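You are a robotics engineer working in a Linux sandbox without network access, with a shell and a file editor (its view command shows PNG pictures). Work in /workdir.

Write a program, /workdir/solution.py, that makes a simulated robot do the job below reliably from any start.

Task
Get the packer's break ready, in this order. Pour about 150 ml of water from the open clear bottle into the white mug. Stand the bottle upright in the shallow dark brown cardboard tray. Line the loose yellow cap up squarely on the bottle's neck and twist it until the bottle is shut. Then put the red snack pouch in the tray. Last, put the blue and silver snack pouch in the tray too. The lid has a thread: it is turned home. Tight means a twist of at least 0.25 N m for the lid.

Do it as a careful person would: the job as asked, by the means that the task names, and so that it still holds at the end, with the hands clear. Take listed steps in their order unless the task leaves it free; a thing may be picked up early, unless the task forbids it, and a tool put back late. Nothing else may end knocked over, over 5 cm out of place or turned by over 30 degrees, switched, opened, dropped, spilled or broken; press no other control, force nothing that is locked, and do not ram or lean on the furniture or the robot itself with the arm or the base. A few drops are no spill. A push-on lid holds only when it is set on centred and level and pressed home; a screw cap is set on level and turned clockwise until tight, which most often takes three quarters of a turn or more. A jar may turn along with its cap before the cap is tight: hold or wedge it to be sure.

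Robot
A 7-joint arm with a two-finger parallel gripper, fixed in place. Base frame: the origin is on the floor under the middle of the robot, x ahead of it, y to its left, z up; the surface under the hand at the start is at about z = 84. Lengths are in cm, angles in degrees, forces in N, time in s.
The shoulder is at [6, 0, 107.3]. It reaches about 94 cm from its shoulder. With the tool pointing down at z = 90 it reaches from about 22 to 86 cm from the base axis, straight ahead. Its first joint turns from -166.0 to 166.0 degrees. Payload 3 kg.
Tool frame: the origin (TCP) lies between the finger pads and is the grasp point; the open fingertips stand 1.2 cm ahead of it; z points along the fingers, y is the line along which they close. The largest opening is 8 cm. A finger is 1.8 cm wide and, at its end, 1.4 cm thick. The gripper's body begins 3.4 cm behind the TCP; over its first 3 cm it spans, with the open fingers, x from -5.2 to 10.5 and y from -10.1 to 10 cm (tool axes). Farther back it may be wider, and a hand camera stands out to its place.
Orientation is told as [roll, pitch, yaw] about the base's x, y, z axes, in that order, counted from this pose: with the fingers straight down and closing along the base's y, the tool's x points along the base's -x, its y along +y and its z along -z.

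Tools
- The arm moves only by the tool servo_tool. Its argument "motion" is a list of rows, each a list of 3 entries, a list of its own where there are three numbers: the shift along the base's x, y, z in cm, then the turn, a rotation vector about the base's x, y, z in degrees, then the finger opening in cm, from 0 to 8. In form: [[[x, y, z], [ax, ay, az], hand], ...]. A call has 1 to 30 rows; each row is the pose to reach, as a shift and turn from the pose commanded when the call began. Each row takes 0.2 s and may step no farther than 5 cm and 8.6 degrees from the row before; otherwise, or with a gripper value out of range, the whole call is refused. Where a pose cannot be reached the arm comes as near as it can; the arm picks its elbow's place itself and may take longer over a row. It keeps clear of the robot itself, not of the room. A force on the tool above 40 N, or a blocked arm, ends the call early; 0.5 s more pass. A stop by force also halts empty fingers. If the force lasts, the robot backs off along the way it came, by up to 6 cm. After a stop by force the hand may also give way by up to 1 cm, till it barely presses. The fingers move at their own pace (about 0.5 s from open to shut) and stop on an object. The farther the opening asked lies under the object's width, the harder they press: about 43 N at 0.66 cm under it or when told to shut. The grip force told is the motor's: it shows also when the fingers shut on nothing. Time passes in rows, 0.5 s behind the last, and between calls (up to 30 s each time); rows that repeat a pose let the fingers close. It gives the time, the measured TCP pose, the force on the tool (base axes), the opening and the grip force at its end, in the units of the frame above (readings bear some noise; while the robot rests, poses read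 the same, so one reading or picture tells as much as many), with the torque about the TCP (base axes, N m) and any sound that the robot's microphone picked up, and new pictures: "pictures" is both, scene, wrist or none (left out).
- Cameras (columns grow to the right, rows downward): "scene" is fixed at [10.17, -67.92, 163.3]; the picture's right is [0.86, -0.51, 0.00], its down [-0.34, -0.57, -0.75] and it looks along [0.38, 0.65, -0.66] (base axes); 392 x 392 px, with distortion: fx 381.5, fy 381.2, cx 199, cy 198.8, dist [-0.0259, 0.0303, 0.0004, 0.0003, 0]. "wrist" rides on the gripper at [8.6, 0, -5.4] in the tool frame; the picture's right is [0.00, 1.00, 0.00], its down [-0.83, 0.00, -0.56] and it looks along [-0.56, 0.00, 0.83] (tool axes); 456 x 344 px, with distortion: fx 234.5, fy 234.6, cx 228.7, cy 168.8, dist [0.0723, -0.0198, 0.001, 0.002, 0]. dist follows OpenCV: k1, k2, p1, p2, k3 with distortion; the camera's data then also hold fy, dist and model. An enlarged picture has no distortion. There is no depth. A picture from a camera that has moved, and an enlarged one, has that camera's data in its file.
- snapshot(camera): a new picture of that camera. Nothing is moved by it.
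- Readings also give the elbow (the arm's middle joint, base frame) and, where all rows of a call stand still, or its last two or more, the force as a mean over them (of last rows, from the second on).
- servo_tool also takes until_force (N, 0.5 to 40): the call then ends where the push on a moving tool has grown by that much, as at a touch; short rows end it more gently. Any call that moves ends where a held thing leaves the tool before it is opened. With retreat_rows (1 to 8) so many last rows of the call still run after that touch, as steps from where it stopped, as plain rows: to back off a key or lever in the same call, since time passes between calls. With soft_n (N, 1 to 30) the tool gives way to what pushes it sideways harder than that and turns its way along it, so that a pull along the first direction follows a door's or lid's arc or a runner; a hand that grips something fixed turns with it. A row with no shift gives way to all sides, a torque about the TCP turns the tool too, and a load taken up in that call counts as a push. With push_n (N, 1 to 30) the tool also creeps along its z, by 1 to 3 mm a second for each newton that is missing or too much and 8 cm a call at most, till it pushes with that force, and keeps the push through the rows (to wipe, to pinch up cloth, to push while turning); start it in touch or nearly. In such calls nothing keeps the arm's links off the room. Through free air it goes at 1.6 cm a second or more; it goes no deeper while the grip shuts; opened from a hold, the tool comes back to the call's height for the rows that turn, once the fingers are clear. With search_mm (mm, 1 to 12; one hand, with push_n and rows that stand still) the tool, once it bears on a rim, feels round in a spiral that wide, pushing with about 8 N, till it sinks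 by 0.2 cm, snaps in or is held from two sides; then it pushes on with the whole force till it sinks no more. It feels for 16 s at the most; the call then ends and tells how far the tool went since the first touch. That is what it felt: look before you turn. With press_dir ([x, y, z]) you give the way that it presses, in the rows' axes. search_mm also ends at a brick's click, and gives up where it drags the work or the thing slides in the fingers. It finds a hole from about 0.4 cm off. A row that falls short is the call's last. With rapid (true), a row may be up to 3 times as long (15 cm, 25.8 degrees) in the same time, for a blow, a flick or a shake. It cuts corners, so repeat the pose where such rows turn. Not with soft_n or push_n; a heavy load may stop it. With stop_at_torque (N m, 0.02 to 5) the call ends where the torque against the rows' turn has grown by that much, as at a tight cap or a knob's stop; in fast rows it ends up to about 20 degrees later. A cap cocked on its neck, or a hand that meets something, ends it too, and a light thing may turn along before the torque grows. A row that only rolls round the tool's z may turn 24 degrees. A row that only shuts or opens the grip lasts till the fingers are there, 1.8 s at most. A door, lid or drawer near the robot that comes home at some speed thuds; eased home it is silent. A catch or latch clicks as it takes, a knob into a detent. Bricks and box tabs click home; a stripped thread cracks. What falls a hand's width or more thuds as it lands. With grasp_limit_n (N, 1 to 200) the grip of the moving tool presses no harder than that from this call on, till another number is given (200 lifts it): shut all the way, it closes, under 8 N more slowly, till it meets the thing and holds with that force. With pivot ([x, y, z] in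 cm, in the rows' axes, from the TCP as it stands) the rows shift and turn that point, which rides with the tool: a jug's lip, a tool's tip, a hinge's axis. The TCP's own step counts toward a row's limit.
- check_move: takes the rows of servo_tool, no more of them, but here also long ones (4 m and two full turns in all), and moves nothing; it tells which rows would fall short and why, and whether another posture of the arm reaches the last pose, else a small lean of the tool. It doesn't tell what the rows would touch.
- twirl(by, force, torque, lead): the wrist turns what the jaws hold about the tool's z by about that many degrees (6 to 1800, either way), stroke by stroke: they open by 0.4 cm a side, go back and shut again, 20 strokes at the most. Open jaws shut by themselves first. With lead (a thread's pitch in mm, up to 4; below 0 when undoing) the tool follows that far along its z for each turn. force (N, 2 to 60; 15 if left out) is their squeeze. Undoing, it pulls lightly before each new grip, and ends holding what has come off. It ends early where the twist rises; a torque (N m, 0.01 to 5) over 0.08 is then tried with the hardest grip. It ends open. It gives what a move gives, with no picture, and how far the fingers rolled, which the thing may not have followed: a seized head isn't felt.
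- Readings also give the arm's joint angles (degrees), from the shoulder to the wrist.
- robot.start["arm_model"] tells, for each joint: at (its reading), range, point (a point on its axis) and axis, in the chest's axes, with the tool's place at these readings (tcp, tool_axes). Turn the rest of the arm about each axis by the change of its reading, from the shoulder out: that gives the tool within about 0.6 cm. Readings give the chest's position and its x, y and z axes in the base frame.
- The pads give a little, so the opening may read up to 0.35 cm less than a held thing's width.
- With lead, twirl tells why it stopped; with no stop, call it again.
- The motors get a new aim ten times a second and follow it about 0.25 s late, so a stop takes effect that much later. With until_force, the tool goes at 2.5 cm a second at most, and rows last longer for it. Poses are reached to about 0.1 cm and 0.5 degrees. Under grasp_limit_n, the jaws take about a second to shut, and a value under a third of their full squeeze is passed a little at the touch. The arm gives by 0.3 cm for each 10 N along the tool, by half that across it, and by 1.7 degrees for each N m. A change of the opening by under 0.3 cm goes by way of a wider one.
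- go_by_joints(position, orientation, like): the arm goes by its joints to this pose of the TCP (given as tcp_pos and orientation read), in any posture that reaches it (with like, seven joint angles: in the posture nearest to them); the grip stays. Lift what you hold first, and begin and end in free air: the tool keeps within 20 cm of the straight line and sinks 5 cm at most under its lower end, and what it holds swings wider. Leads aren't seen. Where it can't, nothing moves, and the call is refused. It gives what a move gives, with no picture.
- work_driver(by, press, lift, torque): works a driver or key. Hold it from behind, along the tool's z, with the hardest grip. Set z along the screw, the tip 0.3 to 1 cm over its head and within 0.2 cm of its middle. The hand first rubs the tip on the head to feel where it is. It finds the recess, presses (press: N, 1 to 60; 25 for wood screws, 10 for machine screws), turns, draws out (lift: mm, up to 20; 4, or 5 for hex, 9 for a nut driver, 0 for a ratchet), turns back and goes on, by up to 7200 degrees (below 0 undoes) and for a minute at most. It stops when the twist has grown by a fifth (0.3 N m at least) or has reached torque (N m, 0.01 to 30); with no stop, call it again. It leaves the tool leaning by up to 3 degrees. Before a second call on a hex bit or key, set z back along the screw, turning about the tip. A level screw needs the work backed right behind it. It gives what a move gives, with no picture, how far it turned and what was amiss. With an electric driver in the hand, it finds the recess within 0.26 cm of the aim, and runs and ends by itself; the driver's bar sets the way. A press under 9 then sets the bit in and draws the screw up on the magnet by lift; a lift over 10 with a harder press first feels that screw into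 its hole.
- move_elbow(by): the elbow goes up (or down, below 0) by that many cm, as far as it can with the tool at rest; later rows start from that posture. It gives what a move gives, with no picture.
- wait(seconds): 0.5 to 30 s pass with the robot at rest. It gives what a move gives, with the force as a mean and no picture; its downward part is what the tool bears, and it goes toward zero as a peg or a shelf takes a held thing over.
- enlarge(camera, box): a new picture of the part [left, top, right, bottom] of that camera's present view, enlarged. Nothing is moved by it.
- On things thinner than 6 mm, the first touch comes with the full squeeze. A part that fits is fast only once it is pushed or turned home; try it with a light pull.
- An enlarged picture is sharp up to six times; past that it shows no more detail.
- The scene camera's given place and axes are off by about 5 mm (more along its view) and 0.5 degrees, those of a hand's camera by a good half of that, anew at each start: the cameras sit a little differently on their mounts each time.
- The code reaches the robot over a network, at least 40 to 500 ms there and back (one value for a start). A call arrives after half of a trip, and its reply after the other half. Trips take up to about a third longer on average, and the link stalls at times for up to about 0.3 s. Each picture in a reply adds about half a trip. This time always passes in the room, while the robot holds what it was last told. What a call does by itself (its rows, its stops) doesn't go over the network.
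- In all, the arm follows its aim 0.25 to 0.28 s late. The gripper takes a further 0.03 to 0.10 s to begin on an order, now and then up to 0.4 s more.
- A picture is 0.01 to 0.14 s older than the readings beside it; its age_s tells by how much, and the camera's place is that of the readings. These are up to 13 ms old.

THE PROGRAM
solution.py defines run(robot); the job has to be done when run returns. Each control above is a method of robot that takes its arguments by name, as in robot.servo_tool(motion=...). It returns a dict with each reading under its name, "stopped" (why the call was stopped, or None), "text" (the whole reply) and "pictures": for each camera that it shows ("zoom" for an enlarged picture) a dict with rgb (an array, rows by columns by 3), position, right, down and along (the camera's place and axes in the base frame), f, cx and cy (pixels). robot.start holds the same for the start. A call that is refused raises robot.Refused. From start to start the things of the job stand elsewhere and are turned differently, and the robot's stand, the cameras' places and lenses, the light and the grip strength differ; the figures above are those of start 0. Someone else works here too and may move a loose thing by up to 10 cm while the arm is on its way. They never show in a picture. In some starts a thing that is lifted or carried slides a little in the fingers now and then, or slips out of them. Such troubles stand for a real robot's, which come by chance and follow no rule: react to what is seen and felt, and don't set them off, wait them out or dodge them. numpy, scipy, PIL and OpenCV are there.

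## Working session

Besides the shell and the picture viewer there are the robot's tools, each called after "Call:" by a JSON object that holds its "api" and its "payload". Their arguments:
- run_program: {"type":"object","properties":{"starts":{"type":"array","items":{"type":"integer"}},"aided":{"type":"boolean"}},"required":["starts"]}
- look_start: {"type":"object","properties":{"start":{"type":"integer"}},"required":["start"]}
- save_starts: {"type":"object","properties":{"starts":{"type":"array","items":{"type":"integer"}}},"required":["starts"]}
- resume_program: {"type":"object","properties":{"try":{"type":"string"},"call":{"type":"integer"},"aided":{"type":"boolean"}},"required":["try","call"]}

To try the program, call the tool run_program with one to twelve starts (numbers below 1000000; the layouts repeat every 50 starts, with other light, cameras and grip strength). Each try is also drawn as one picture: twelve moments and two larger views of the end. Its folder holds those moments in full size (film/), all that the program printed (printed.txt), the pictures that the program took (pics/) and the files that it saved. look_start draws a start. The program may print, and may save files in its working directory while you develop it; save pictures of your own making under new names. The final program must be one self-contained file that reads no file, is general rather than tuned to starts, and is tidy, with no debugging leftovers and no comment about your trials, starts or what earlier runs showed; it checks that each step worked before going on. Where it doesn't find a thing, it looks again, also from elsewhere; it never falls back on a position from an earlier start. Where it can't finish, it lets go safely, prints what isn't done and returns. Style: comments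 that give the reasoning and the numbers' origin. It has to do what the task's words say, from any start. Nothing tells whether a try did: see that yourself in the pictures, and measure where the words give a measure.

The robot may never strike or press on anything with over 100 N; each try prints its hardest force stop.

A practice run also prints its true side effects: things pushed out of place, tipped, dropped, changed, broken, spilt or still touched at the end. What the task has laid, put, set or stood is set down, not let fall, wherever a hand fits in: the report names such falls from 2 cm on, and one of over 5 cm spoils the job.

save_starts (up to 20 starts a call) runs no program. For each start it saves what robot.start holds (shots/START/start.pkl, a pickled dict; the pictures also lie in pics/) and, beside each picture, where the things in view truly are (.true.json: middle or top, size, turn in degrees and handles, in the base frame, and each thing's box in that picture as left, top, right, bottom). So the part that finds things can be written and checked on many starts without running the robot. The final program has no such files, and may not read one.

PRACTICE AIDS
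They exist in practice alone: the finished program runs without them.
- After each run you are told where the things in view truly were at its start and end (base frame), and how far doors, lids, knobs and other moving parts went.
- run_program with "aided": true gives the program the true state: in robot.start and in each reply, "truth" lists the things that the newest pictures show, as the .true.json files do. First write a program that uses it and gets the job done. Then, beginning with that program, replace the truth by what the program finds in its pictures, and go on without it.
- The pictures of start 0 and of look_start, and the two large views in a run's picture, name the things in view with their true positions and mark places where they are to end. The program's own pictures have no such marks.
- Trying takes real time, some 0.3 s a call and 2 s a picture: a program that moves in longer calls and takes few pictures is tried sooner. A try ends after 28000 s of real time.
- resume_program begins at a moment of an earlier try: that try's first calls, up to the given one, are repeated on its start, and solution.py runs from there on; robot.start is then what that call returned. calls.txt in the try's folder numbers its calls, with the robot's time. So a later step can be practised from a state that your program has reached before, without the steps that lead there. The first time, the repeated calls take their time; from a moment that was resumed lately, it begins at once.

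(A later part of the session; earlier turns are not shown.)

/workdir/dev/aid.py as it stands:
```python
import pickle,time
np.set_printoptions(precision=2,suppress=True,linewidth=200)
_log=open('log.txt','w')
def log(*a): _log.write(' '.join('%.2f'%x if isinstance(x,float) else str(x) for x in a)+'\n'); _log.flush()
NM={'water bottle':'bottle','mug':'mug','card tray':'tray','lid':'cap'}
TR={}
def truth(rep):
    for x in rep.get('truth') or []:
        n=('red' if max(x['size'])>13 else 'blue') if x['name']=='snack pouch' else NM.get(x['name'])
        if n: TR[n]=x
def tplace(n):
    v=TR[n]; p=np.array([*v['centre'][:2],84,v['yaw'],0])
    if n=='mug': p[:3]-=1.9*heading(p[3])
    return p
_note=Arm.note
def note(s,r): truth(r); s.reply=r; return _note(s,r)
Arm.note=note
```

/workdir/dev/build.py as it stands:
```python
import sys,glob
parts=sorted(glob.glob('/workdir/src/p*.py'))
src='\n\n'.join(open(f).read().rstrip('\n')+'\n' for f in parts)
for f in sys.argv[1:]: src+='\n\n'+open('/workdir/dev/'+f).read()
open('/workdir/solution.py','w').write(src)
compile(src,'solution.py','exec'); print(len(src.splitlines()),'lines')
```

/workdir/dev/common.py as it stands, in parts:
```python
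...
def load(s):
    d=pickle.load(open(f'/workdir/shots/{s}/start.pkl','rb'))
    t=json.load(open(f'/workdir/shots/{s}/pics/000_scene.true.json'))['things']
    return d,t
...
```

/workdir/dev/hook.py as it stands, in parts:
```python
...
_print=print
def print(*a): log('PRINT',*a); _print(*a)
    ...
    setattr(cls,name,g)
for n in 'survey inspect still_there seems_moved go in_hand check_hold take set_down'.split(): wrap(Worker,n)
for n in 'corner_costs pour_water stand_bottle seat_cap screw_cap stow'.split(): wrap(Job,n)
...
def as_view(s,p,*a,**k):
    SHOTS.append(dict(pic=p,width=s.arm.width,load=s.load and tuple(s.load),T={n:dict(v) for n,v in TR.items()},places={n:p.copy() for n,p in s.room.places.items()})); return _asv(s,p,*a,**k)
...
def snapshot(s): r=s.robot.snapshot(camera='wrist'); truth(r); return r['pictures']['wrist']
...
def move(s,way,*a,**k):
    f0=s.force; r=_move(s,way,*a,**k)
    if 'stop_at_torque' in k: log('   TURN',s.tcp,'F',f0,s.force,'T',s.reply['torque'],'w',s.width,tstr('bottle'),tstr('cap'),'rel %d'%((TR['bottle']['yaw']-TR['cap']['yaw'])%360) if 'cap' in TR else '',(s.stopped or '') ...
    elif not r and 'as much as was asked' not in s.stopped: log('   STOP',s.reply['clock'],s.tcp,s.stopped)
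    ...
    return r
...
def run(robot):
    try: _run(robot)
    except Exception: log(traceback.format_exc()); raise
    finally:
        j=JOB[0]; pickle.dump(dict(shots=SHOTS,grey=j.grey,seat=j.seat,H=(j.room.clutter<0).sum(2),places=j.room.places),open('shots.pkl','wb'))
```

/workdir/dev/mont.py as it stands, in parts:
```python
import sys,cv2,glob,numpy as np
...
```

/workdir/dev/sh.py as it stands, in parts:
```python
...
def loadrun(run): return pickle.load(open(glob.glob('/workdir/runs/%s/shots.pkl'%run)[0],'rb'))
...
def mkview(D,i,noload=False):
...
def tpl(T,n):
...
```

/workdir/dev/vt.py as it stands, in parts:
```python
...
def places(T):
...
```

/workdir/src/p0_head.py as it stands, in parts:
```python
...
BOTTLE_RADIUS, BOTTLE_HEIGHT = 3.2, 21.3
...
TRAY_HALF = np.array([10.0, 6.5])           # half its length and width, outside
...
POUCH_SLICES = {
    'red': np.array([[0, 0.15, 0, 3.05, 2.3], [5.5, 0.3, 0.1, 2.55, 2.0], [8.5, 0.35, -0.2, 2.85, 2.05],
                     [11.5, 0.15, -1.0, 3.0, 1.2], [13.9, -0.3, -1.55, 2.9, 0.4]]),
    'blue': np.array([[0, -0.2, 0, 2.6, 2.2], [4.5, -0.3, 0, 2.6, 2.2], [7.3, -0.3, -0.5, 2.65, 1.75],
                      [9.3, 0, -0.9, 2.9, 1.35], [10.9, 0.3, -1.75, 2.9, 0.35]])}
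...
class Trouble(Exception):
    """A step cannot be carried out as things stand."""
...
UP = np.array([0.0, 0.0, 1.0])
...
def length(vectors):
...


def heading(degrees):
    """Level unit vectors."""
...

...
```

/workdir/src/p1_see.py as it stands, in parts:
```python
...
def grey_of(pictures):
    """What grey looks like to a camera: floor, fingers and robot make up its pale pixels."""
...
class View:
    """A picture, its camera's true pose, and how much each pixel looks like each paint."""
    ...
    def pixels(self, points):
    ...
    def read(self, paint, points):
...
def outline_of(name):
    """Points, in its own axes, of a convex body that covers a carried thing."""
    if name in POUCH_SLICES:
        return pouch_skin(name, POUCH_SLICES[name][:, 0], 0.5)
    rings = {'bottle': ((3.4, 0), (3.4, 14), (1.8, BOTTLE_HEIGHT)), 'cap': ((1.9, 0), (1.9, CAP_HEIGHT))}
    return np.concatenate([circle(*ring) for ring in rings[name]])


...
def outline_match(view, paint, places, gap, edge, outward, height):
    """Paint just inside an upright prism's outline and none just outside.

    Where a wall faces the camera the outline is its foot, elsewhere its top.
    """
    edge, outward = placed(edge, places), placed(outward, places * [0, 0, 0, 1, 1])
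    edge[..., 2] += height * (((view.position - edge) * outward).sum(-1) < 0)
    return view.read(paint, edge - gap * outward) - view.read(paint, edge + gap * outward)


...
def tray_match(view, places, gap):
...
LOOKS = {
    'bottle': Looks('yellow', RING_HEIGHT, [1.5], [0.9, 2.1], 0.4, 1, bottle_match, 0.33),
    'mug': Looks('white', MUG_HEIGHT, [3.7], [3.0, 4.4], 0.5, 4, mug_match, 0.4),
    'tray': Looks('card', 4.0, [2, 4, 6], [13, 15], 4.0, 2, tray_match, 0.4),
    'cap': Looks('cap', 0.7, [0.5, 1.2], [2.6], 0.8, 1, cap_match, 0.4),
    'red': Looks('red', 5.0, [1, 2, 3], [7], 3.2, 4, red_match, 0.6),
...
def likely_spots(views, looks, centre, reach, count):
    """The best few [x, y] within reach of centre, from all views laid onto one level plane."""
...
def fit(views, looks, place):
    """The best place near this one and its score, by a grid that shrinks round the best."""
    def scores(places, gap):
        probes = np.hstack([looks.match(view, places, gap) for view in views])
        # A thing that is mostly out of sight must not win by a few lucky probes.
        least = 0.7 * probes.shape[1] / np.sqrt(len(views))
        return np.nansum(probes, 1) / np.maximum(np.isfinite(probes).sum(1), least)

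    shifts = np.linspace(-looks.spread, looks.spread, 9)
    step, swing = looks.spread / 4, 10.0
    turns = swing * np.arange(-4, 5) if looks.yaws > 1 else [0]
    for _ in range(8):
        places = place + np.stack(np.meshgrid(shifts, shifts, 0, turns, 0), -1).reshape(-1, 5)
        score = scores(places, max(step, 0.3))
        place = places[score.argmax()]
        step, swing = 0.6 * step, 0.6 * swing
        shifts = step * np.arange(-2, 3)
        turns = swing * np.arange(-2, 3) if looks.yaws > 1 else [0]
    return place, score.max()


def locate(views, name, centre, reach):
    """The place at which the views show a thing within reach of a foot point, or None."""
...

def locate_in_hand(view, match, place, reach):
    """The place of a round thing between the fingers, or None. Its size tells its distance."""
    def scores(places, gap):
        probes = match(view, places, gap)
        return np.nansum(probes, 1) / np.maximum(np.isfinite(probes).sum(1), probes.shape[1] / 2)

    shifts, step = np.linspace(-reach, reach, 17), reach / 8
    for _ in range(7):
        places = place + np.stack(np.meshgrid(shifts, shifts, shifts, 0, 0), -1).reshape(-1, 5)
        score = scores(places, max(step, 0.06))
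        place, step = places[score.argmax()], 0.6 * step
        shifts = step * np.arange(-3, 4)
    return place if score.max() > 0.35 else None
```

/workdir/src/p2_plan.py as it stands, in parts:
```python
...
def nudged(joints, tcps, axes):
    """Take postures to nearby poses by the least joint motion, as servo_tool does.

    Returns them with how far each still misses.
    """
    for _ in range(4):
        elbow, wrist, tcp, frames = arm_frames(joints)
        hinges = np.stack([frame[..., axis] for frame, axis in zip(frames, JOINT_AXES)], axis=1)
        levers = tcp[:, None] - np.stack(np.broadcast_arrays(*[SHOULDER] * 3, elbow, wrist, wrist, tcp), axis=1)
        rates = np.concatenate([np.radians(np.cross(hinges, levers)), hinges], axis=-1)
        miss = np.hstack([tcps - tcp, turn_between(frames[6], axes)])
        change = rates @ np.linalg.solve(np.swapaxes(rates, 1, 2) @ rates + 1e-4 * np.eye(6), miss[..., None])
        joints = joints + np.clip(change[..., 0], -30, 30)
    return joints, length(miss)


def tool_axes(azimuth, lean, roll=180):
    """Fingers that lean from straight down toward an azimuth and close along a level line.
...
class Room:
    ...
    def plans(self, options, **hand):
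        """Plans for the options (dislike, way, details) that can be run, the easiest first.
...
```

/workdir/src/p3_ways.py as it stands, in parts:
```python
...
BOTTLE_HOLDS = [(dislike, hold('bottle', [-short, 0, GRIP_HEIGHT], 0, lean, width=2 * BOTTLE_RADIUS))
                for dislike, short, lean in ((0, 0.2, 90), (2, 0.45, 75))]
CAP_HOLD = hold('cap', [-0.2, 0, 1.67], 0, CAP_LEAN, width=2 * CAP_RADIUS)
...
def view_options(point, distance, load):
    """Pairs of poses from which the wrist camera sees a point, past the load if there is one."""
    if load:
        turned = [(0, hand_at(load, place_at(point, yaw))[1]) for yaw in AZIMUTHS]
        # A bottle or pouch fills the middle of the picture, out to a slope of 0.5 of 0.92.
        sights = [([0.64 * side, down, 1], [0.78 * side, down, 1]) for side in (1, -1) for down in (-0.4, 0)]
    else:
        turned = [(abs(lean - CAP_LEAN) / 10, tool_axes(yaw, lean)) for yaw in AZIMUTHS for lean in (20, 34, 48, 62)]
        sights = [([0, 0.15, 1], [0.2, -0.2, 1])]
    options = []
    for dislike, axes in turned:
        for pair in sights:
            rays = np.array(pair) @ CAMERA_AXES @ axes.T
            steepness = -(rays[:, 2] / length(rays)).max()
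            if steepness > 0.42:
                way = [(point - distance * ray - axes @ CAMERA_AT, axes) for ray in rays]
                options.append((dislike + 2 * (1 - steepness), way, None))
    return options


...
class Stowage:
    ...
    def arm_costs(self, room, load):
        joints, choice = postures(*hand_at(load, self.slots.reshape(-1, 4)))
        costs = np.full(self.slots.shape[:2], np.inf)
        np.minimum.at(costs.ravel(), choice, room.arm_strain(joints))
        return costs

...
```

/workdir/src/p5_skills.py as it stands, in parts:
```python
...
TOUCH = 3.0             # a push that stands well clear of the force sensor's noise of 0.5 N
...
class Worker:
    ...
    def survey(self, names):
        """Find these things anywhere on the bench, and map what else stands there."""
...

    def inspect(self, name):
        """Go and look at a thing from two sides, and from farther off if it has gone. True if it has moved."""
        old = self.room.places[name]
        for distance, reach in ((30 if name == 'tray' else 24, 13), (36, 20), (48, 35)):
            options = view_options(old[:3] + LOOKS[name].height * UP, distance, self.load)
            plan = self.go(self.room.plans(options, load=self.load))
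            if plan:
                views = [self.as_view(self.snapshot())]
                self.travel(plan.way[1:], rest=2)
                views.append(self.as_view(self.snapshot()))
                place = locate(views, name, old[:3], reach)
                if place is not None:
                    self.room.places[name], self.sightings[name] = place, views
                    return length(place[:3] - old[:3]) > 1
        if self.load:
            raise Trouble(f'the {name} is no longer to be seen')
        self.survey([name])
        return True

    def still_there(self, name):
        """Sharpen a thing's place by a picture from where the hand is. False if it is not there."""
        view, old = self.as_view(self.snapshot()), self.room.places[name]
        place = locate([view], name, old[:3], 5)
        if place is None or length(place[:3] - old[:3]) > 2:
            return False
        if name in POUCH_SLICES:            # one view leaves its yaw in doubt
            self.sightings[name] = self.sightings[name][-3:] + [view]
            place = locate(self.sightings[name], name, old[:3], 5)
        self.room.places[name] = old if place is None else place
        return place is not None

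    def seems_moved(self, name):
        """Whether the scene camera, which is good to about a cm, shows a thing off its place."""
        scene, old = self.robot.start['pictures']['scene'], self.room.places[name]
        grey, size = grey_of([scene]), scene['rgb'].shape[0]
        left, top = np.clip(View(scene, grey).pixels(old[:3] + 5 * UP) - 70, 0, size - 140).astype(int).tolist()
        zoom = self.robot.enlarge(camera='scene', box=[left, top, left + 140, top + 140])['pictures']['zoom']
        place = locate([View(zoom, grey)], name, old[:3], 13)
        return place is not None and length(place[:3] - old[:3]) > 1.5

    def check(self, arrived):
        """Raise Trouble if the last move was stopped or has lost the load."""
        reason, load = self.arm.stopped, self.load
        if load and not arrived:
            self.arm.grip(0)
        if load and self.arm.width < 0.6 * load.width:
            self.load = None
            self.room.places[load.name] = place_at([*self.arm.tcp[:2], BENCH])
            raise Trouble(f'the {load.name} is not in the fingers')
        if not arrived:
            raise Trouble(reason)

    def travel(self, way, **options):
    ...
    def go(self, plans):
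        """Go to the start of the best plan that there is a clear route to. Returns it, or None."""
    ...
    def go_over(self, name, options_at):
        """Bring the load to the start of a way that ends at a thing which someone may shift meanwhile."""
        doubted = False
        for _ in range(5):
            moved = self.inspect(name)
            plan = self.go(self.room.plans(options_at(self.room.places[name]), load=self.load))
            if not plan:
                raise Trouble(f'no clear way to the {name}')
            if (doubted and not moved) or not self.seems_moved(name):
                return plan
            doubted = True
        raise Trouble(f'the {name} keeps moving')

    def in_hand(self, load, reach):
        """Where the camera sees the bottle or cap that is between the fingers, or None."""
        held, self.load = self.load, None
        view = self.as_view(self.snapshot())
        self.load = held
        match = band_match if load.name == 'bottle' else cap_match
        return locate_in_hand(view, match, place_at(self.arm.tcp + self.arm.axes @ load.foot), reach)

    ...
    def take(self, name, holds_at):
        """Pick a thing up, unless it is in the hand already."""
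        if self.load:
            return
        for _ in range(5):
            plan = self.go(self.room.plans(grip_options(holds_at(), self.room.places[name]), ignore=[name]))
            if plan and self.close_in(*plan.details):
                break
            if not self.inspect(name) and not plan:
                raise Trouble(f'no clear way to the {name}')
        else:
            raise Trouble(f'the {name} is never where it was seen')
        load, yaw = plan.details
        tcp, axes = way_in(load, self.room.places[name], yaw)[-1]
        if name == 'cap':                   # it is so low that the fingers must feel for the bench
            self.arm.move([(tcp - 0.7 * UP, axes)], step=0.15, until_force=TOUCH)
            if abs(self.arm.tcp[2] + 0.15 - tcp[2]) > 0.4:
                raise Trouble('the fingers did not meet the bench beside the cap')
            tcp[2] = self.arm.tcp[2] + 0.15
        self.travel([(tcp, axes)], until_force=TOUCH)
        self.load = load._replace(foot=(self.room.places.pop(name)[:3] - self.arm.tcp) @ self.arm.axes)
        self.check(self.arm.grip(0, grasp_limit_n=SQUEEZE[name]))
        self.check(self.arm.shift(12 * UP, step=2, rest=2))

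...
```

View /workdir/dev/t.png

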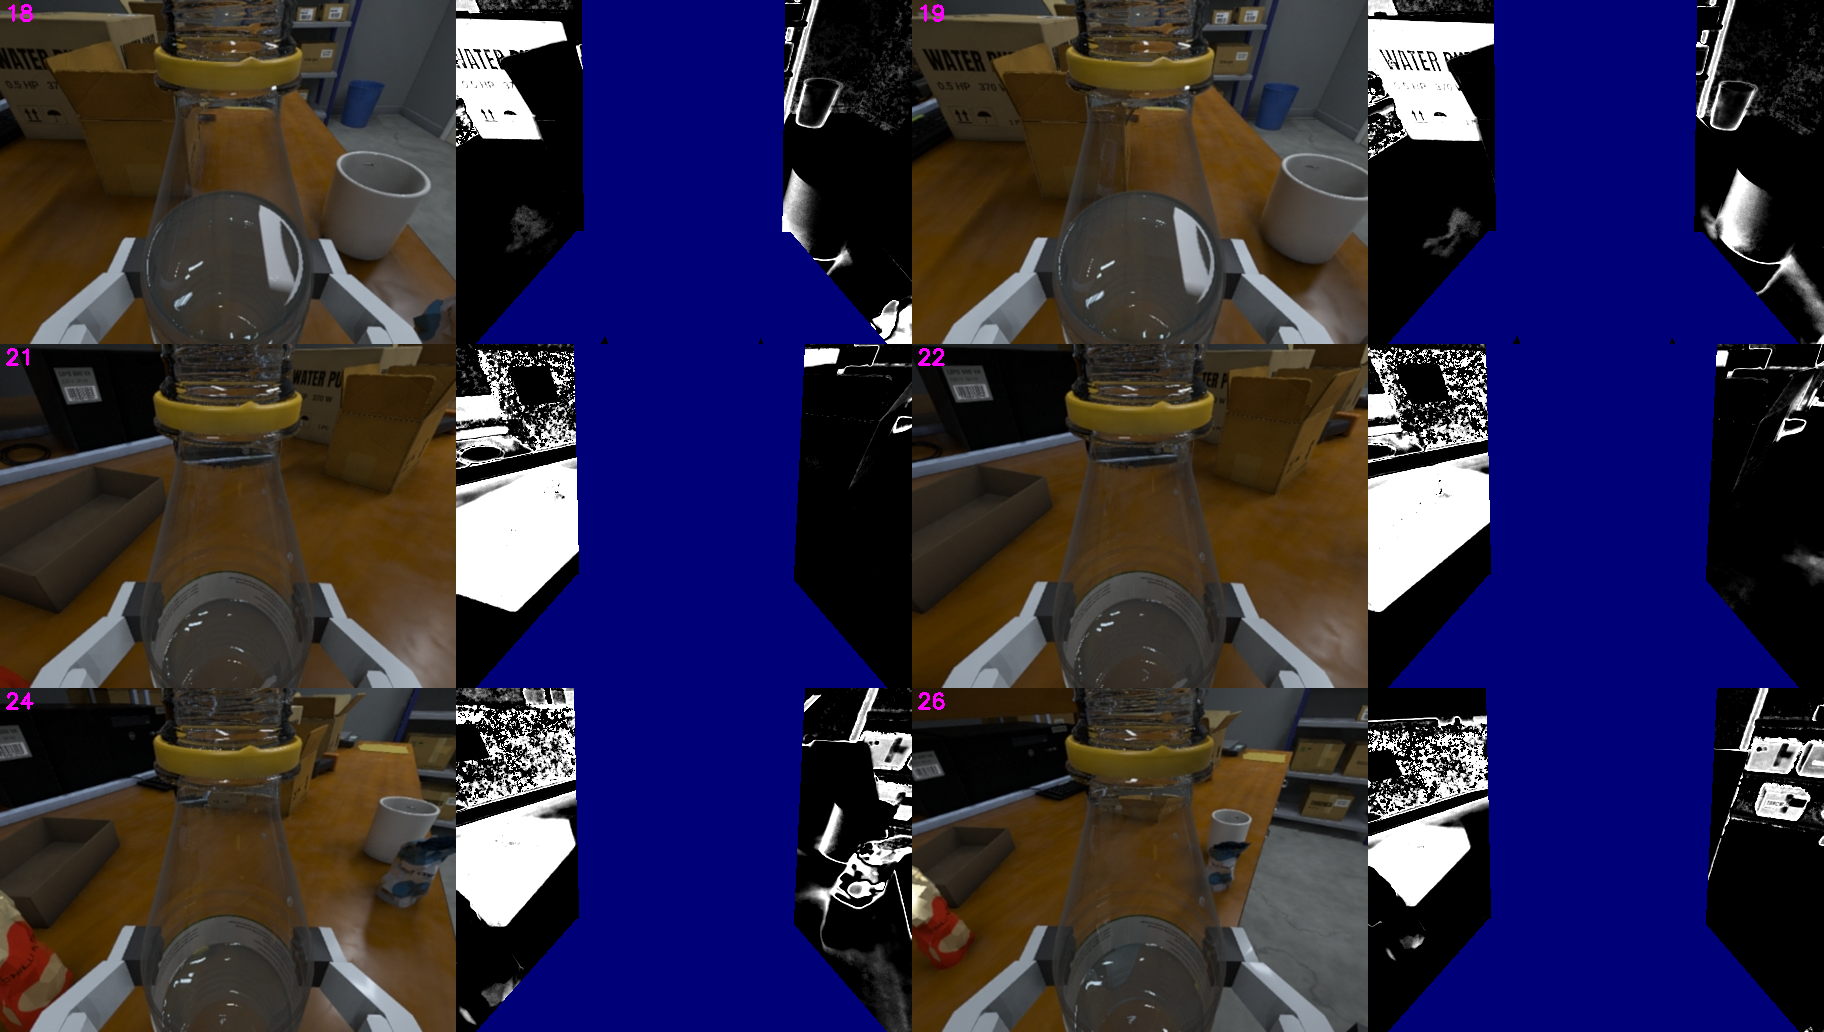

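```bash
cd /workdir/dev && cat vt.py common.py && cat > t9.py <<'EOF'
from sh import *
D=loadrun('016_start0')
for ij in ((21,22),(23,24),(25,26),(21,),(23,)):
    V=[mkview(D,i) for i in ij]; t=tpl(D['shots'][ij[0]]['T'],'tray')
    pr=np.hstack([tray_match(v,t[None],.3) for v in V]); print(ij,np.isfinite(pr).mean().round(2),np.nanmean(pr).round(2),fit(V,LOOKS['tray'],t),likely_spots(V,LOOKS['tray'],t[:3],13,3)-t[:2])
    if len(ij)==1: print(pr.reshape(4,9))
EOF
python3 t9.py
```

```text
import sys,time,pickle; sys.path.insert(0,'/workdir/dev')
from common import *
from mont import mont
exec(open('/workdir/src/p0_head.py').read()+open('/workdir/src/p1_see.py').read())
np.set_printoptions(precision=2,suppress=True,linewidth=170)
NM={'water bottle':'bottle','mug':'mug','card tray':'tray','lid':'cap','red':'red','blue':'blue'}
def places(T):
    o={NM[k]:np.array([*v['centre'][:2],84,v['yaw'],0]) for k,v in T.items() if k in NM}
    if 'mug' in o: o['mug'][:3]-=1.9*heading(o['mug'][3])
    return o
def wview(p,grey,seat,w=8):
    v=View(p,grey,seat); A=np.array([p['right'],p['down'],p['along']]); R=A.T@CAMERA_AXES; t=p['position']-R@CAMERA_AT
    for f in finger_corners(w): v.hide(f@R.T+t)
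    return v
def data(s):
    D=pickle.load(open(f'/workdir/runs/012_start{s}/survey.pkl','rb')); g=grey_of(D['arc']); seat=camera_seat(D['arc']); gs=grey_of(D['scene'][:1])
    return [wview(p,g,seat) for p in D['arc']],[(NM[n],wview(p,g,seat)) for n,p,_ in D['close']],[View(p,gs) for p in D['scene']],places(D['close'][-1][2])
def err(n,F,t):
    p,s=F[0]
    if p is None: return '  none'
    e=p-t; m=180 if n=='tray' else 360; oth=max([x[1] for x in F if x[0] is None or length(x[0][:2]-t[:2])>4])
    return '%5.2f %5.2f %4d (%.2f/%.2f)'%(e[0],e[1],0 if n in('cap','bottle') else (e[3]+m/2)%m-m/2,s,oth)
if __name__=='__main__':
  DD={s:data(s) for s in [0,16,19,32,34]}
  for n in sys.argv[1:] or LOOKS:
    for s,(arc,close,sc,T) in DD.items():
        t=time.time(); print(n,'%2d'%s,err(n,locate(arc,n,np.array([40,25,84.]),80),T[n]),'%.0fs'%(time.time()-t),'|',' | '.join(err(n,locate([v],n,T[n][:3],12),T[n]) for k,v in close if k==n), '| sc '+err(n,locate([sc[2+(n=='tray')]],n,T[n][:3],12),T[n]) if n in('mug','tray') else '| 2: '+err(n,locate([v for k,v in close if k==n],n,T[n][:3],12),T[n]))
import pickle,json,numpy as np,cv2
def load(s):
    d=pickle.load(open(f'/workdir/shots/{s}/start.pkl','rb'))
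    t=json.load(open(f'/workdir/shots/{s}/pics/000_scene.true.json'))['things']
    return d,t
def truth(s):
    o={}
    for cam in ('scene','wrist'):
        for x in json.load(open(f'/workdir/shots/{s}/pics/000_{cam}.true.json'))['things']:
            n=x['name']
            if n=='snack pouch': n='red' if x['size'][2]>13 else 'blue'
            o[n]=x
    return o
import glob,os
def pic(f):
    j=json.load(open(f[:-4]+'.json')); d={k:(np.array(v,float) if isinstance(v,list) else v) for k,v in j.items()}
    d['rgb']=cv2.imread(f)[...,::-1].copy(); d['file']=f; return d
def pics(run,cam='wrist'): return [pic(f) for f in sorted(glob.glob(f'/workdir/runs/{run}/pics/*_{cam}.png'))]
(21, 22) 0.53 0.29 (array([ 88.6 ,   1.91,  84.  , -63.28,   0.  ]), np.float64(0.5695248654014186)) [[ 5.75 -3.25]]
(23, 24) 0.69 0.27 (array([ 88.7,   1.6,  84. , -63. ,   0. ]), np.float64(0.4113730636297488)) [[ 4.25 -3.5 ]]
(25, 26) 0.82 0.26 (array([ 88.8 ,   1.59,  84.  , -62.81,   0.  ]), np.float64(0.41884079626051046)) [[-1.   -2.25]]
(21,) 0.53 0.23 (array([ 88.7 ,   1.89,  84.  , -62.81,   0.  ]), np.float64(0.44405396022493876)) [[ 4.5  -0.75]]
[[ nan  nan  nan  nan  nan 0.08 0.06 0.   0.  ]
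 [0.   0.   0.06 0.34 0.14 0.43  nan  nan  nan]
 [ nan  nan  nan  nan 0.29 0.34 0.14 0.06 0.  ]
 [0.63 0.67 0.54 0.63  nan  nan  nan  nan  nan]]
(23,) 0.67 0.26 (array([ 90.17,  -1.27,  84.  , -61.39,   0.  ]), np.float64(0.30923707144601004)) [[ 4.25 -2.5 ]]
[[ nan  nan  nan 0.47 0.39 0.   0.02 0.   0.  ]
 [0.   0.   0.21 0.37 0.88 0.92  nan  nan  nan]
 [ nan 0.   0.   0.   0.   0.   0.   0.   0.  ]
 [0.19 0.94 0.9  1.    nan  nan  nan  nan  nan]]
```

```bash
cd /workdir && python3 - <<'EOF'
import re
def sub(f,a,b,n=1):
    s=open(f).read(); assert s.count(a)>=1,(f,a); open(f,'w').write(s.replace(a,b))
sub('src/p3_ways.py','reshape(-1, 4)','reshape(-1, 5)')
sub('src/p3_ways.py','((0, 0.2, 90), (2, 0.45, 75))','((0, 0.5, 90), (2, 0.7, 75))')
sub('src/p1_see.py','''    edge[..., 2] += height * (((view.position - edge) * outward).sum(-1) < 0)
''','''    top = ((view.position - edge) * outward).sum(-1) < 0
    edge[..., 2] += height * top
    outward[..., 2] = np.where(top, 0.7, -0.7)
''')
sub('src/p1_see.py',"((3.4, 0), (3.4, 14), (1.8, BOTTLE_HEIGHT))","((3.3, 0), (3.3, 12), (1.4, BOTTLE_HEIGHT))")
EOF
cd dev && python3 t9.py | grep '^(' ; cat > t10.py <<'EOF'
from vt import *
for s in [0,16,19,32,34]:
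    D=pickle.load(open(f'/workdir/runs/012_start{s}/survey.pkl','rb')); gs=grey_of(D['scene'][:1]); sc=[View(p,gs) for p in D['scene']]; T=places(D['close'][-1][2])
    for n in ('mug','tray'):
        o=[]
        for v in (sc[0],sc[2+(n=='tray')]):
            p=locate([v],n,T[n][:3],12); o.append('none' if p is None else '%s %.2f'%((p-T[n])[:2],fit([v],LOOKS[n],p)[1]))
        print(s,n,o)
for s in range(40):
    d,_=load(s); T=places(truth(s)); p=d['pictures']['scene']; v=View(p,grey_of([p])); o=[]
    for n in ('mug','tray','bottle','cap'):
        if n not in T: continue
        p=locate([v],n,T[n][:3],12); o.append('%s %-22s'%(n[0],'none' if p is None else '%s %.2f'%((p-T[n])[:2],fit([v],LOOKS[n],p)[1])))
    print('%2d'%s,*o)
EOF
time python3 t10.py
```

```text
(21, 22) 0.64 0.62 (array([ 88.84,   1.89,  84.  , -62.69,   0.  ]), np.float64(0.7067824018762466)) [[ 3.5 -3. ]]
(23, 24) 0.78 0.46 (array([ 88.5 ,   1.58,  84.  , -62.94,   0.  ]), np.float64(0.529646823280736)) [[-2.25 -2.25]]
(25, 26) 0.88 0.49 (array([ 88.67,   1.67,  84.  , -62.22,   0.  ]), np.float64(0.5617922828311012)) [[-2.25 -2.5 ]]
(21,) 0.64 0.58 (array([ 88.81,   1.89,  84.  , -61.3 ,   0.  ]), np.float64(0.6841564178466797)) [[ 6.5  -4.25]
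(23,) 0.83 0.46 (array([ 88.42,   1.64,  84.  , -63.8 ,   0.  ]), np.float64(0.5081828640353295)) [[-2.25 -2.25]]
0 mug ['[-0.52 -0.74] 0.69', '[-0.52 -0.71] 0.82']
0 tray ['[-0.   -0.16] 0.71', '[-0.24 -0.55] 1.00']
16 mug ['[-0.46 -0.97] 0.50', '[-0.48 -0.91] 0.73']
16 tray ['[-1.33 -0.92] 0.67', '[-0.6  -0.89] 0.99']
19 mug ['[0.04 1.08] 0.61', '[0.03 1.15] 0.81']
19 tray ['[-0.06  1.61] 0.70', '[-0.03  1.48] 0.99']
32 mug ['[-0.19 -1.32] 0.42', '[-0.2  -1.34] 0.64']
32 tray ['[ 0.04 -0.95] 0.76', '[-0.05 -0.85] 0.90']
34 mug ['[-0.02  0.55] 0.68', '[-0.07  0.55] 0.83']
34 tray ['[-1.12  0.31] 0.55', '[0.04 0.47] 0.59']
 0 m [-0.52 -0.74] 0.69     t [-0.   -0.16] 0.71     b [-0.43 -0.34] 0.68     c [-0.32 -0.39] 0.85    
 1 m [0.16 0.12] 0.60       t none                   b none                  
 2 m [-0.13  0.82] 0.46     t [0.21 0.71] 0.68       b none                   c [-0.21  0.96] 0.76    
 3 m [-0.39 -1.04] 0.53     t [-0.67 -0.07] 0.41     b none                   c [-0.29 -1.19] 0.59    
 4 m [-1.37 -0.17] 0.58     t [-0.68 -0.4 ] 0.58     b [-1.18 -0.21] 0.34    
 5 m [-1.53 -0.03] 0.54     t [-1.19 -0.08] 0.59     b [-1.24 -0.23] 0.47    
 6 m [-0.88  1.28] 0.46     t [-0.61  0.79] 0.63     b [-0.48  1.06] 0.61     c [-0.47  1.1 ] 0.83    
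 7 m none                   t [0.25 1.05] 0.63       b none                  
 8 m [0.59 0.01] 0.63       t [0.75 0.16] 0.89       b [0.44 0.19] 0.87      
 9 m [1.18 0.67] 0.75       t [0.71 0.55] 0.69       b none                  
10 m [ 0.33 -0.24] 0.59     t [ 0.05 -0.07] 0.73     b none                  
11 m [ 0.88 -1.21] 0.70     t [ 0.23 -0.81] 0.56     b [ 0.81 -1.39] 0.45     c [ 1.05 -1.53] 0.82    
12 m [-0.15  0.3 ] 0.67     t [0.41 0.06] 0.60       b [-0.15  0.19] 0.76    
13 m [-1.69  0.4 ] 0.53     t [-1.37  0.09] 0.52     b none                   c [-1.11 -0.07] 0.72    
14 m [-1.1  -0.14] 0.61     t [-1.27 -0.38] 0.51     b [-0.9   0.02] 0.57    
15 m [0.2 0.5] 0.67         t [0.17 0.44] 0.92       b [0.15 0.58] 0.36      
16 m [-0.46 -0.97] 0.50     t [-1.33 -0.92] 0.67     b none                   c none                  
17 m [ 0.79 -0.03] 0.49     t [0.71 0.17] 0.58       b none                   c [-0.   0.2] 0.68      
18 m [-0.2 -0.1] 0.61       t [-0.32 -0.05] 0.85     b [-0.2   0.09] 0.60    
19 m [0.04 1.08] 0.61       t [-0.06  1.61] 0.70     b none                   c [-0.12  1.59] 0.88    
20 m [-0.14 -0.1 ] 0.54     t [-1.19 -0.17] 0.52     b none                  
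21 m [-0.13 -1.45] 0.67     t [-0.96 -1.29] 0.56     b none                   c [ 0.39 -1.97] 0.64    
22 m [-1.63 -0.79] 0.60     t [-1.19 -0.72] 0.66     b [-1.39 -0.6 ] 0.42    
23 m [-0.66 -0.25] 0.67     t [-0.67  0.35] 0.67     b [-0.63  0.23] 0.34     c [-0.87 -0.09] 0.67    
24 m [-0.75 -1.12] 0.66     t [-0.85 -0.89] 0.62     b none                   c [-0.85 -1.16] 0.83    
25 m [-1.06 -0.32] 0.62     t [-1.14 -0.59] 0.60     b [-1.03 -0.22] 0.45    
26 m [ 1.2  -0.61] 0.51     t [ 1.51 -0.54] 0.49     b [ 0.87 -0.36] 0.50    
27 m [-0.89 -0.8 ] 0.59     t [-0.97 -1.77] 0.43     b none                  
28 m [ 0.43 -0.15] 0.44     t [0.36 0.44] 0.59       b [ 0.06 -0.03] 0.39     c [ 0.43 -0.09] 0.74    
29 m [-0.72  0.33] 0.50     t [-0.3   0.78] 0.82     b none                   c [-0.75  0.36] 0.70    
30 m [-1.03 -0.52] 0.63     t [-1.44 -0.19] 0.73     b [-1.61 -0.22] 0.35     c [-1.4  -0.66] 0.86    
31 m [-1.04 -0.37] 0.53     t [-0.67 -0.1 ] 0.88     b none                  
32 m [-0.19 -1.32] 0.42     t [ 0.04 -0.95] 0.76     b none                   c [-0.25 -1.21] 0.43    
33 m [ 0.58 -1.02] 0.43     t [ 0.9  -0.47] 0.67     b none                  
34 m [-0.02  0.55] 0.68     t [-1.12  0.31] 0.55     b none                   c [-0.16  0.46] 0.72    
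35 m [0.8  2.64] 0.41       t [1.34 3.51] 0.45       b none                   c [0.71 2.74] 0.77      
36 m none                   t [ 0.9  -1.27] 0.48     b none                  
37 m [1.29 0.05] 0.52       t [1.83 0.18] 0.72       b [0.8  0.32] 0.84      
38 m [-0.   -0.51] 0.44     t [ 1.43 -1.48] 0.43     b none                  
39 m [-0.57 -0.52] 0.55     t [-0.22 -0.64] 0.63     b [-0.65 -0.5 ] 0.45    
real	0m23.278s
user	0m22.598s
sys	0m0.170s
```

```bash
cd /workdir && cat > dev/sub.py <<'EOF'
def sub(f,a,b):
    import glob
    f=glob.glob('/workdir/src/%s*'%f)[0] if '/' not in f else f
    s=open(f).read(); assert s.count(a)==1,(f,s.count(a),a); open(f,'w').write(s.replace(a,b))
def between(f,a,z,b):
    import glob
    f=glob.glob('/workdir/src/%s*'%f)[0] if '/' not in f else f
    s=open(f).read(); assert s.count(a)==1,(f,s.count(a),a); i=s.index(a); j=s.index(z,i+1); open(f,'w').write(s[:i]+b+s[j:])
EOF
cd dev && python3 - <<'EOF'
from sub import *
between('p5','    def inspect(','    def check(','''    def inspect(self, name):
        """Go and look at a thing from two sides, and from farther off if it has gone. True if it has moved."""
        old = self.room.places[name]
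        for distance, reach in ((30 if name == 'tray' else 24, 13), (36, 20), (48, 35)):
            options = view_options(old[:3] + LOOKS[name].height * UP, distance, self.load)
            plan = self.go(self.room.plans(options, load=self.load))
            if plan:
                views = [self.as_view(self.snapshot())]
                self.travel(plan.way[1:], rest=2)
                views.append(self.as_view(self.snapshot()))
                place = locate(views, name, old[:3], reach)
                if place is not None:
                    moved = distance_between(name, place, old) > 1
                    if moved or not self.load:      # a glance past the load is only good to 6 mm
                        self.room.places[name], self.sightings[name] = place, views
                    return moved
        if self.load:
            raise Trouble(f'the {name} is no longer to be seen')
        self.survey([name])
        return True

    def still_there(self, name):
        """Sharpen a thing's place by a picture from where the hand is. False if it is not there."""
        view, old = self.as_view(self.snapshot()), self.room.places[name]
        place = locate([view], name, old[:3], 5)
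        if place is None:
            return False
        # One view tells nothing along its own line of sight, and little of a pouch's yaw.
        sight = old[:3] + LOOKS[name].height * UP - view.position
        place[:2] -= sight[:2] * ((place - old)[:3] @ sight) / (sight @ sight)
        if distance_between(name, place, old) > 1.2:
            return False
        if name in POUCH_SLICES:
            self.sightings[name] = self.sightings[name][-3:] + [view]
            place = locate(self.sightings[name], name, old[:3], 5)
        self.room.places[name] = old if place is None else place
        return place is not None

    def scene_place(self, name):
        """Where the scene camera shows a thing, or None. It is off by cm, but always by the same."""
        scene, old = self.robot.start['pictures']['scene'], self.room.places[name]
        grey, size = grey_of([scene]), scene['rgb'].shape[0]
        left, top = np.clip(View(scene, grey).pixels(old[:3] + 5 * UP) - 70, 0, size - 140).astype(int).tolist()
        zoom = self.robot.enlarge(camera='scene', box=[left, top, left + 140, top + 140])['pictures']['zoom']
        return locate([View(zoom, grey)], name, old[:3], 15)

''')
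between('p5','        doubted = False','    def in_hand','''        for _ in range(4):
            self.inspect(name)
            before = self.scene_place(name)
            plan = self.go(self.room.plans(options_at(self.room.places[name]), load=self.load))
            if not plan:
                raise Trouble(f'no clear way to the {name}')
            after = self.scene_place(name)
            if before is None or after is None or distance_between(name, before, after) < 1:
                break
        return plan

''')
sub('p5','''        self.travel([(tcp, axes)], until_force=TOUCH)
''','''        self.arm.move([(tcp, axes)], until_force=TOUCH)
        if length(self.arm.tcp - tcp) > 0.6:
            raise Trouble(f'the hand met something short of the {name}')
''')
sub('p1','''def locate_in_hand(''','''def distance_between(name, one, other):
    """How far two places of a thing are apart. The tray's ends count too, and are alike."""
    askew = TRAY_HALF[0] * abs(heading(one[3] - other[3])[1]) if name == 'tray' else 0
    return length(one[:3] - other[:3]) + askew


def locate_in_hand(''')
sub('p3','''out to a slope of 0.5 of 0.92.
        sights = [([0.64 * side, down, 1], [0.78 * side, down, 1])''','''out to a slope of 0.4 of 0.92.
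        sights = [([0.58 * side, down, 1], [0.72 * side, down, 1])''')
sub('./hook.py','seems_moved','scene_place')
sub('./hook.py','log(traceback.format_exc()); raise','log(traceback.format_exc()); _print("CRASH")')
EOF
cd .. && python3 dev/build.py aid.py hook.py
```

```text
1478 lines
```

Call:
{"api": "run_program", "payload": {"starts": [0,30,10,2], "aided": true}}

```text
start 0: the program ran to its end; ended at 360 s after 165 calls; force stops 0; side effects: none; picture: runs/017_start0/film.png
truly, at the start (base frame, cm): water bottle middle [37.3, -13.1, 94.6], turned -179.0 degrees; mug middle [42.1, -35.1, 88.7], turned -106.0 degrees; card tray inside top [88.3, 2.0, 84.4], turned -63.0 degrees; snack pouch middle [70.0, 12.5, 91.1], turned 124.0 degrees; card tray middle [88.3, 2.0, 86.7], turned -63.0 degrees; snack pouch middle [40.6, -21.5, 89.5], turned -155.0 degrees; lid middle [47.0, 10.0, 84.6], turned -90.0 degrees
truly, at the end (base frame, cm): water bottle middle [88.6, -6.1, 95.0], turned -74.0 degrees; mug middle [42.1, -35.1, 88.7], turned -106.0 degrees; snack pouch middle [70.0, 12.5, 91.1], turned 124.0 degrees; card tray middle [88.3, 1.0, 86.7], turned -63.0 degrees; snack pouch middle [40.6, -21.5, 89.5], turned -155.0 degrees; small carton left flap middle [69.5, -39.3, 99.0], turned to 108.0 degrees (shut 0.0, open 110.0); lid middle [92.8, -16.4, 84.6], turned 101.0 degrees; small carton back flap middle [76.2, -48.5, 99.5], turned to 102.0 degrees (shut 0.0, open 110.0); small carton front flap middle [62.7, -48.5, 99.5], turned to 104.0 degrees (shut 0.0, open 110.0); small carton middle [69.5, -48.5, 90.2], turned -90.0 degrees; ctrl key middle [101.8, -40.2, 85.7], slid to -0.0 (shut 0.0, open 0.3)
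truly, parts that move: tall carton front flap turns from 0 (shut) to 150 (open) degrees: 211.3 at the start, 211.3 to 211.3 on the way, 211.3 at the end; large carton front flap turns from 0 (shut) to 150 (open) degrees: 213.3 at the start, 213.3 to 213.3 on the way, 213.3 at the end; ochre carton front flap turns from 0 (shut) to 150 (open) degrees: 218.2 at the start, 218.2 to 218.2 on the way, 218.2 at the end; wide carton front flap turns from 0 (shut) to 150 (open) degrees: 221.2 at the start, 221.2 to 221.2 on the way, 221.2 at the end; small carton left flap turns from 0 (shut) to 110 (open) degrees: 108 at the start, 108 to 108 on the way, 108 at the end; small carton front flap turns from 0 (shut) to 110 (open) degrees: 104 at the start, 104 to 104 on the way, 104 at the end; small carton back flap turns from 0 (shut) to 110 (open) degrees: 102 at the start, 102 to 102 on the way, 102 at the end; small carton right flap turns from 0 (shut) to 110 (open) degrees: 98 at the start, 98 to 98 on the way, 98 at the end
Trouble: the cap has come off the neck
Trouble: no clear way to the cap
Trouble: no clear way to the cap
Trouble: no clear way to the cap
Not done: shutting the bottle, putting the red pouch in the tray, putting the blue pouch in the tray

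start 30: the program ran to its end; ended at 1144 s after 468 calls; force stops 0; side effects: none; picture: runs/017_start30/film.png
truly, at the start (base frame, cm): water bottle middle [7.0, 41.9, 94.6], turned 29.0 degrees; mug middle [32.0, 26.1, 88.7], turned -4.0 degrees; card tray inside top [43.5, 50.4, 84.4], turned -121.0 degrees; snack pouch middle [30.2, 58.6, 91.1], turned -63.0 degrees; card tray middle [43.5, 50.4, 86.7], turned -121.0 degrees; snack pouch middle [50.2, 7.8, 89.5], turned 79.0 degrees; lid middle [15.5, 43.8, 84.6], turned -45.0 degrees
truly, at the end (base frame, cm): water bottle middle [38.1, 45.2, 95.0], turned -23.0 degrees; mug middle [32.0, 26.1, 88.7], turned -4.0 degrees; card tray inside top [43.0, 49.4, 84.4], turned -125.0 degrees; snack pouch middle [23.0, 62.5, 86.4], turned -120.0 degrees; card tray middle [43.0, 49.4, 86.7], turned -125.0 degrees; snack pouch middle [50.2, 7.8, 89.5], turned 79.0 degrees; lid middle [38.1, 45.2, 105.4], turned 107.0 degrees; ochre carton right flap middle [22.4, 92.3, 110.3], turned to 217.2 degrees (shut 0.0, open 150.0); wide carton right flap middle [24.6, 92.1, 104.0], turned to 226.2 degrees (shut 0.0, open 150.0); large carton right flap middle [21.1, 94.2, 113.9], turned to 214.3 degrees (shut 0.0, open 150.0); huge carton right flap middle [24.4, 90.4, 97.5], turned to 241.0 degrees (shut 0.0, open 150.0); tall carton right flap middle [19.4, 95.8, 117.8], turned to 213.3 degrees (shut 0.0, open 150.0)
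truly, parts that move: small carton front flap turns from 0 (shut) to 110 (open) degrees: 104 at the start, 104 to 104 on the way, 104 at the end; small carton left flap turns from 0 (shut) to 110 (open) degrees: 108 at the start, 108 to 108 on the way, 108 at the end; huge carton right flap turns from 0 (shut) to 150 (open) degrees: 241 at the start, 241 to 241 on the way, 241 at the end; wide carton right flap turns from 0 (shut) to 150 (open) degrees: 226.2 at the start, 226.2 to 226.2 on the way, 226.2 at the end; ochre carton right flap turns from 0 (shut) to 150 (open) degrees: 217.2 at the start, 217.2 to 217.2 on the way, 217.2 at the end; large carton right flap turns from 0 (shut) to 150 (open) degrees: 214.3 at the start, 214.3 to 214.3 on the way, 214.3 at the end; tall carton right flap turns from 0 (shut) to 150 (open) degrees: 213.3 at the start, 213.3 to 213.3 on the way, 213.3 at the end; wide carton front flap turns from 0 (shut) to 150 (open) degrees: 221.2 at the start, 221.2 to 221.2 on the way, 221.2 at the end
Trouble: the red is never where it was seen
Trouble: the red is never where it was seen
Trouble: the red is not in the fingers
Trouble: the red is not in the fingers
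Not done: putting the red pouch in the tray, putting the blue pouch in the tray

start 10: the program ran to its end; ended at 393 s after 222 calls; force stops 0; side effects: none; picture: runs/017_start10/film.png
truly, at the start (base frame, cm): water bottle middle [40.1, 40.1, 94.6], turned 167.0 degrees; mug middle [57.4, 26.1, 88.7], turned 27.0 degrees; card tray inside top [62.2, 50.0, 84.4], turned 76.0 degrees; snack pouch middle [51.0, 62.6, 91.1], turned 42.0 degrees; card tray middle [62.2, 50.0, 86.7], turned 76.0 degrees; snack pouch middle [64.9, 5.9, 89.5], turned -127.0 degrees; small carton front flap middle [75.1, 13.6, 99.5], turned to 104.0 degrees (shut 0.0, open 110.0); small carton left flap middle [73.4, 24.9, 99.0], turned to 108.0 degrees (shut 0.0, open 110.0)
truly, at the end (base frame, cm): water bottle middle [64.1, 42.7, 95.0], turned -176.0 degrees; mug middle [57.4, 26.1, 88.7], turned 27.0 degrees; card tray inside top [62.9, 49.5, 84.4], turned 79.0 degrees; snack pouch middle [51.0, 62.6, 91.1], turned 42.0 degrees; card tray middle [62.9, 49.5, 86.7], turned 79.0 degrees; snack pouch middle [64.9, 5.9, 89.5], turned -127.0 degrees; small carton left flap middle [73.5, 24.9, 99.0], turned to 108.0 degrees (shut 0.0, open 110.0); small carton back flap middle [84.7, 23.0, 99.5], turned to 102.0 degrees (shut 0.0, open 110.0); small carton front flap middle [75.1, 13.5, 99.5], turned to 104.0 degrees (shut 0.0, open 110.0); lid middle [76.8, 29.5, 84.6], turned -25.0 degrees; small carton middle [80.0, 18.3, 90.2], turned -45.0 degrees; small carton right flap middle [86.1, 12.1, 99.1], turned to 98.0 degrees (shut 0.0, open 110.0); ctrl key middle [96.9, 47.1, 85.7], slid to -0.0 (shut 0.0, open 0.3); alt key middle [98.9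, 45.1, 85.7], slid to -0.0 (shut 0.0, open 0.3); shift key middle [98.7, 47.9, 85.7], slid to -0.0 (shut 0.0, open 0.3); caps key middle [99.7, 49.6, 85.7], slid to -0.0 (shut 0.0, open 0.3)
truly, parts that move: small carton front flap turns from 0 (shut) to 110 (open) degrees: 104 at the start, 104 to 104 on the way, 104 at the end; small carton left flap turns from 0 (shut) to 110 (open) degrees: 108 at the start, 108 to 108 on the way, 108 at the end; small carton back flap turns from 0 (shut) to 110 (open) degrees: 102 at the start, 102 to 102 on the way, 102 at the end; small carton right flap turns from 0 (shut) to 110 (open) degrees: 98 at the start, 98 to 98 on the way, 98 at the end; ctrl key slides from 0 (shut) to 3 (open) mm: -0 at the start, -0 to -0 on the way, -0 at the end; shift key slides from 0 (shut) to 3 (open) mm: -0 at the start, -0 to -0 on the way, -0 at the end; alt key slides from 0 (shut) to 3 (open) mm: -0 at the start, -0 to -0 on the way, -0 at the end; caps key slides from 0 (shut) to 3 (open) mm: -0 at the start, -0 to -0 on the way, -0 at the end
Trouble: the cap has come off the neck
Trouble: no clear way to the cap
Trouble: no clear way to the cap
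Trouble: no clear way to the cap
Not done: shutting the bottle, putting the red pouch in the tray, putting the blue pouch in the tray

start 2: the program ran to its end; ended at 464 s after 235 calls; force stops 0; side effects: card tray was pushed out of place; picture: runs/017_start2/film.png
truly, at the start (base frame, cm): water bottle middle [50.1, 25.3, 94.6], turned 155.0 degrees; mug middle [44.2, 12.3, 88.7], turned 177.0 degrees; card tray inside top [67.5, 49.6, 84.4], turned 150.0 degrees; snack pouch middle [52.7, 61.1, 91.1], turned 101.0 degrees; card tray middle [67.5, 49.6, 86.7], turned 150.0 degrees; snack pouch middle [61.6, -6.4, 89.5], turned -70.0 degrees; lid middle [22.6, 43.8, 84.6], turned -45.0 degrees; ochre carton right flap middle [29.6, 92.3, 110.3], turned to 217.2 degrees (shut 0.0, open 150.0)
truly, at the end (base frame, cm): water bottle middle [76.0, 44.0, 95.0], turned 106.0 degrees; mug middle [44.2, 12.3, 88.7], turned 177.0 degrees; card tray inside top [73.5, 50.0, 84.4], turned 124.0 degrees; snack pouch middle [52.7, 61.1, 91.1], turned 101.0 degrees; card tray middle [73.5, 50.0, 86.7], turned 124.0 degrees; snack pouch middle [61.6, -6.4, 89.5], turned -70.0 degrees; lid middle [68.2, 42.9, 84.6], turned -9.0 degrees; small carton left flap middle [73.4, 24.9, 99.0], turned to 108.0 degrees (shut 0.0, open 110.0); small carton back flap middle [84.6, 23.1, 99.5], turned to 102.0 degrees (shut 0.0, open 110.0); small carton front flap middle [75.1, 13.6, 99.5], turned to 104.0 degrees (shut 0.0, open 110.0); small carton middle [79.9, 18.4, 90.2], turned -45.0 degrees
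truly, parts that move: ochre carton right flap turns from 0 (shut) to 150 (open) degrees: 217.2 at the start, 217.2 to 217.2 on the way, 217.2 at the end; small carton front flap turns from 0 (shut) to 110 (open) degrees: 104 at the start, 104 to 104 on the way, 104 at the end; small carton left flap turns from 0 (shut) to 110 (open) degrees: 108 at the start, 108 to 108 on the way, 108 at the end; small carton back flap turns from 0 (shut) to 110 (open) degrees: 102 at the start, 102 to 102 on the way, 102 at the end; small carton right flap turns from 0 (shut) to 110 (open) degrees: 98 at the start, 98 to 98 on the way, 98 at the end; ctrl key slides from 0 (shut) to 3 (open) mm: -0 at the start, -0 to -0 on the way, -0 at the end; shift key slides from 0 (shut) to 3 (open) mm: -0 at the start, -0 to -0 on the way, -0 at the end; alt key slides from 0 (shut) to 3 (open) mm: -0 at the start, -0 to -0 on the way, -0 at the end
Trouble: the cap has come off the neck
Trouble: no clear way to the cap
Trouble: no clear way to the cap
Trouble: no clear way to the cap
Not done: shutting the bottle, putting the red pouch in the tray, putting the blue pouch in the tray
```

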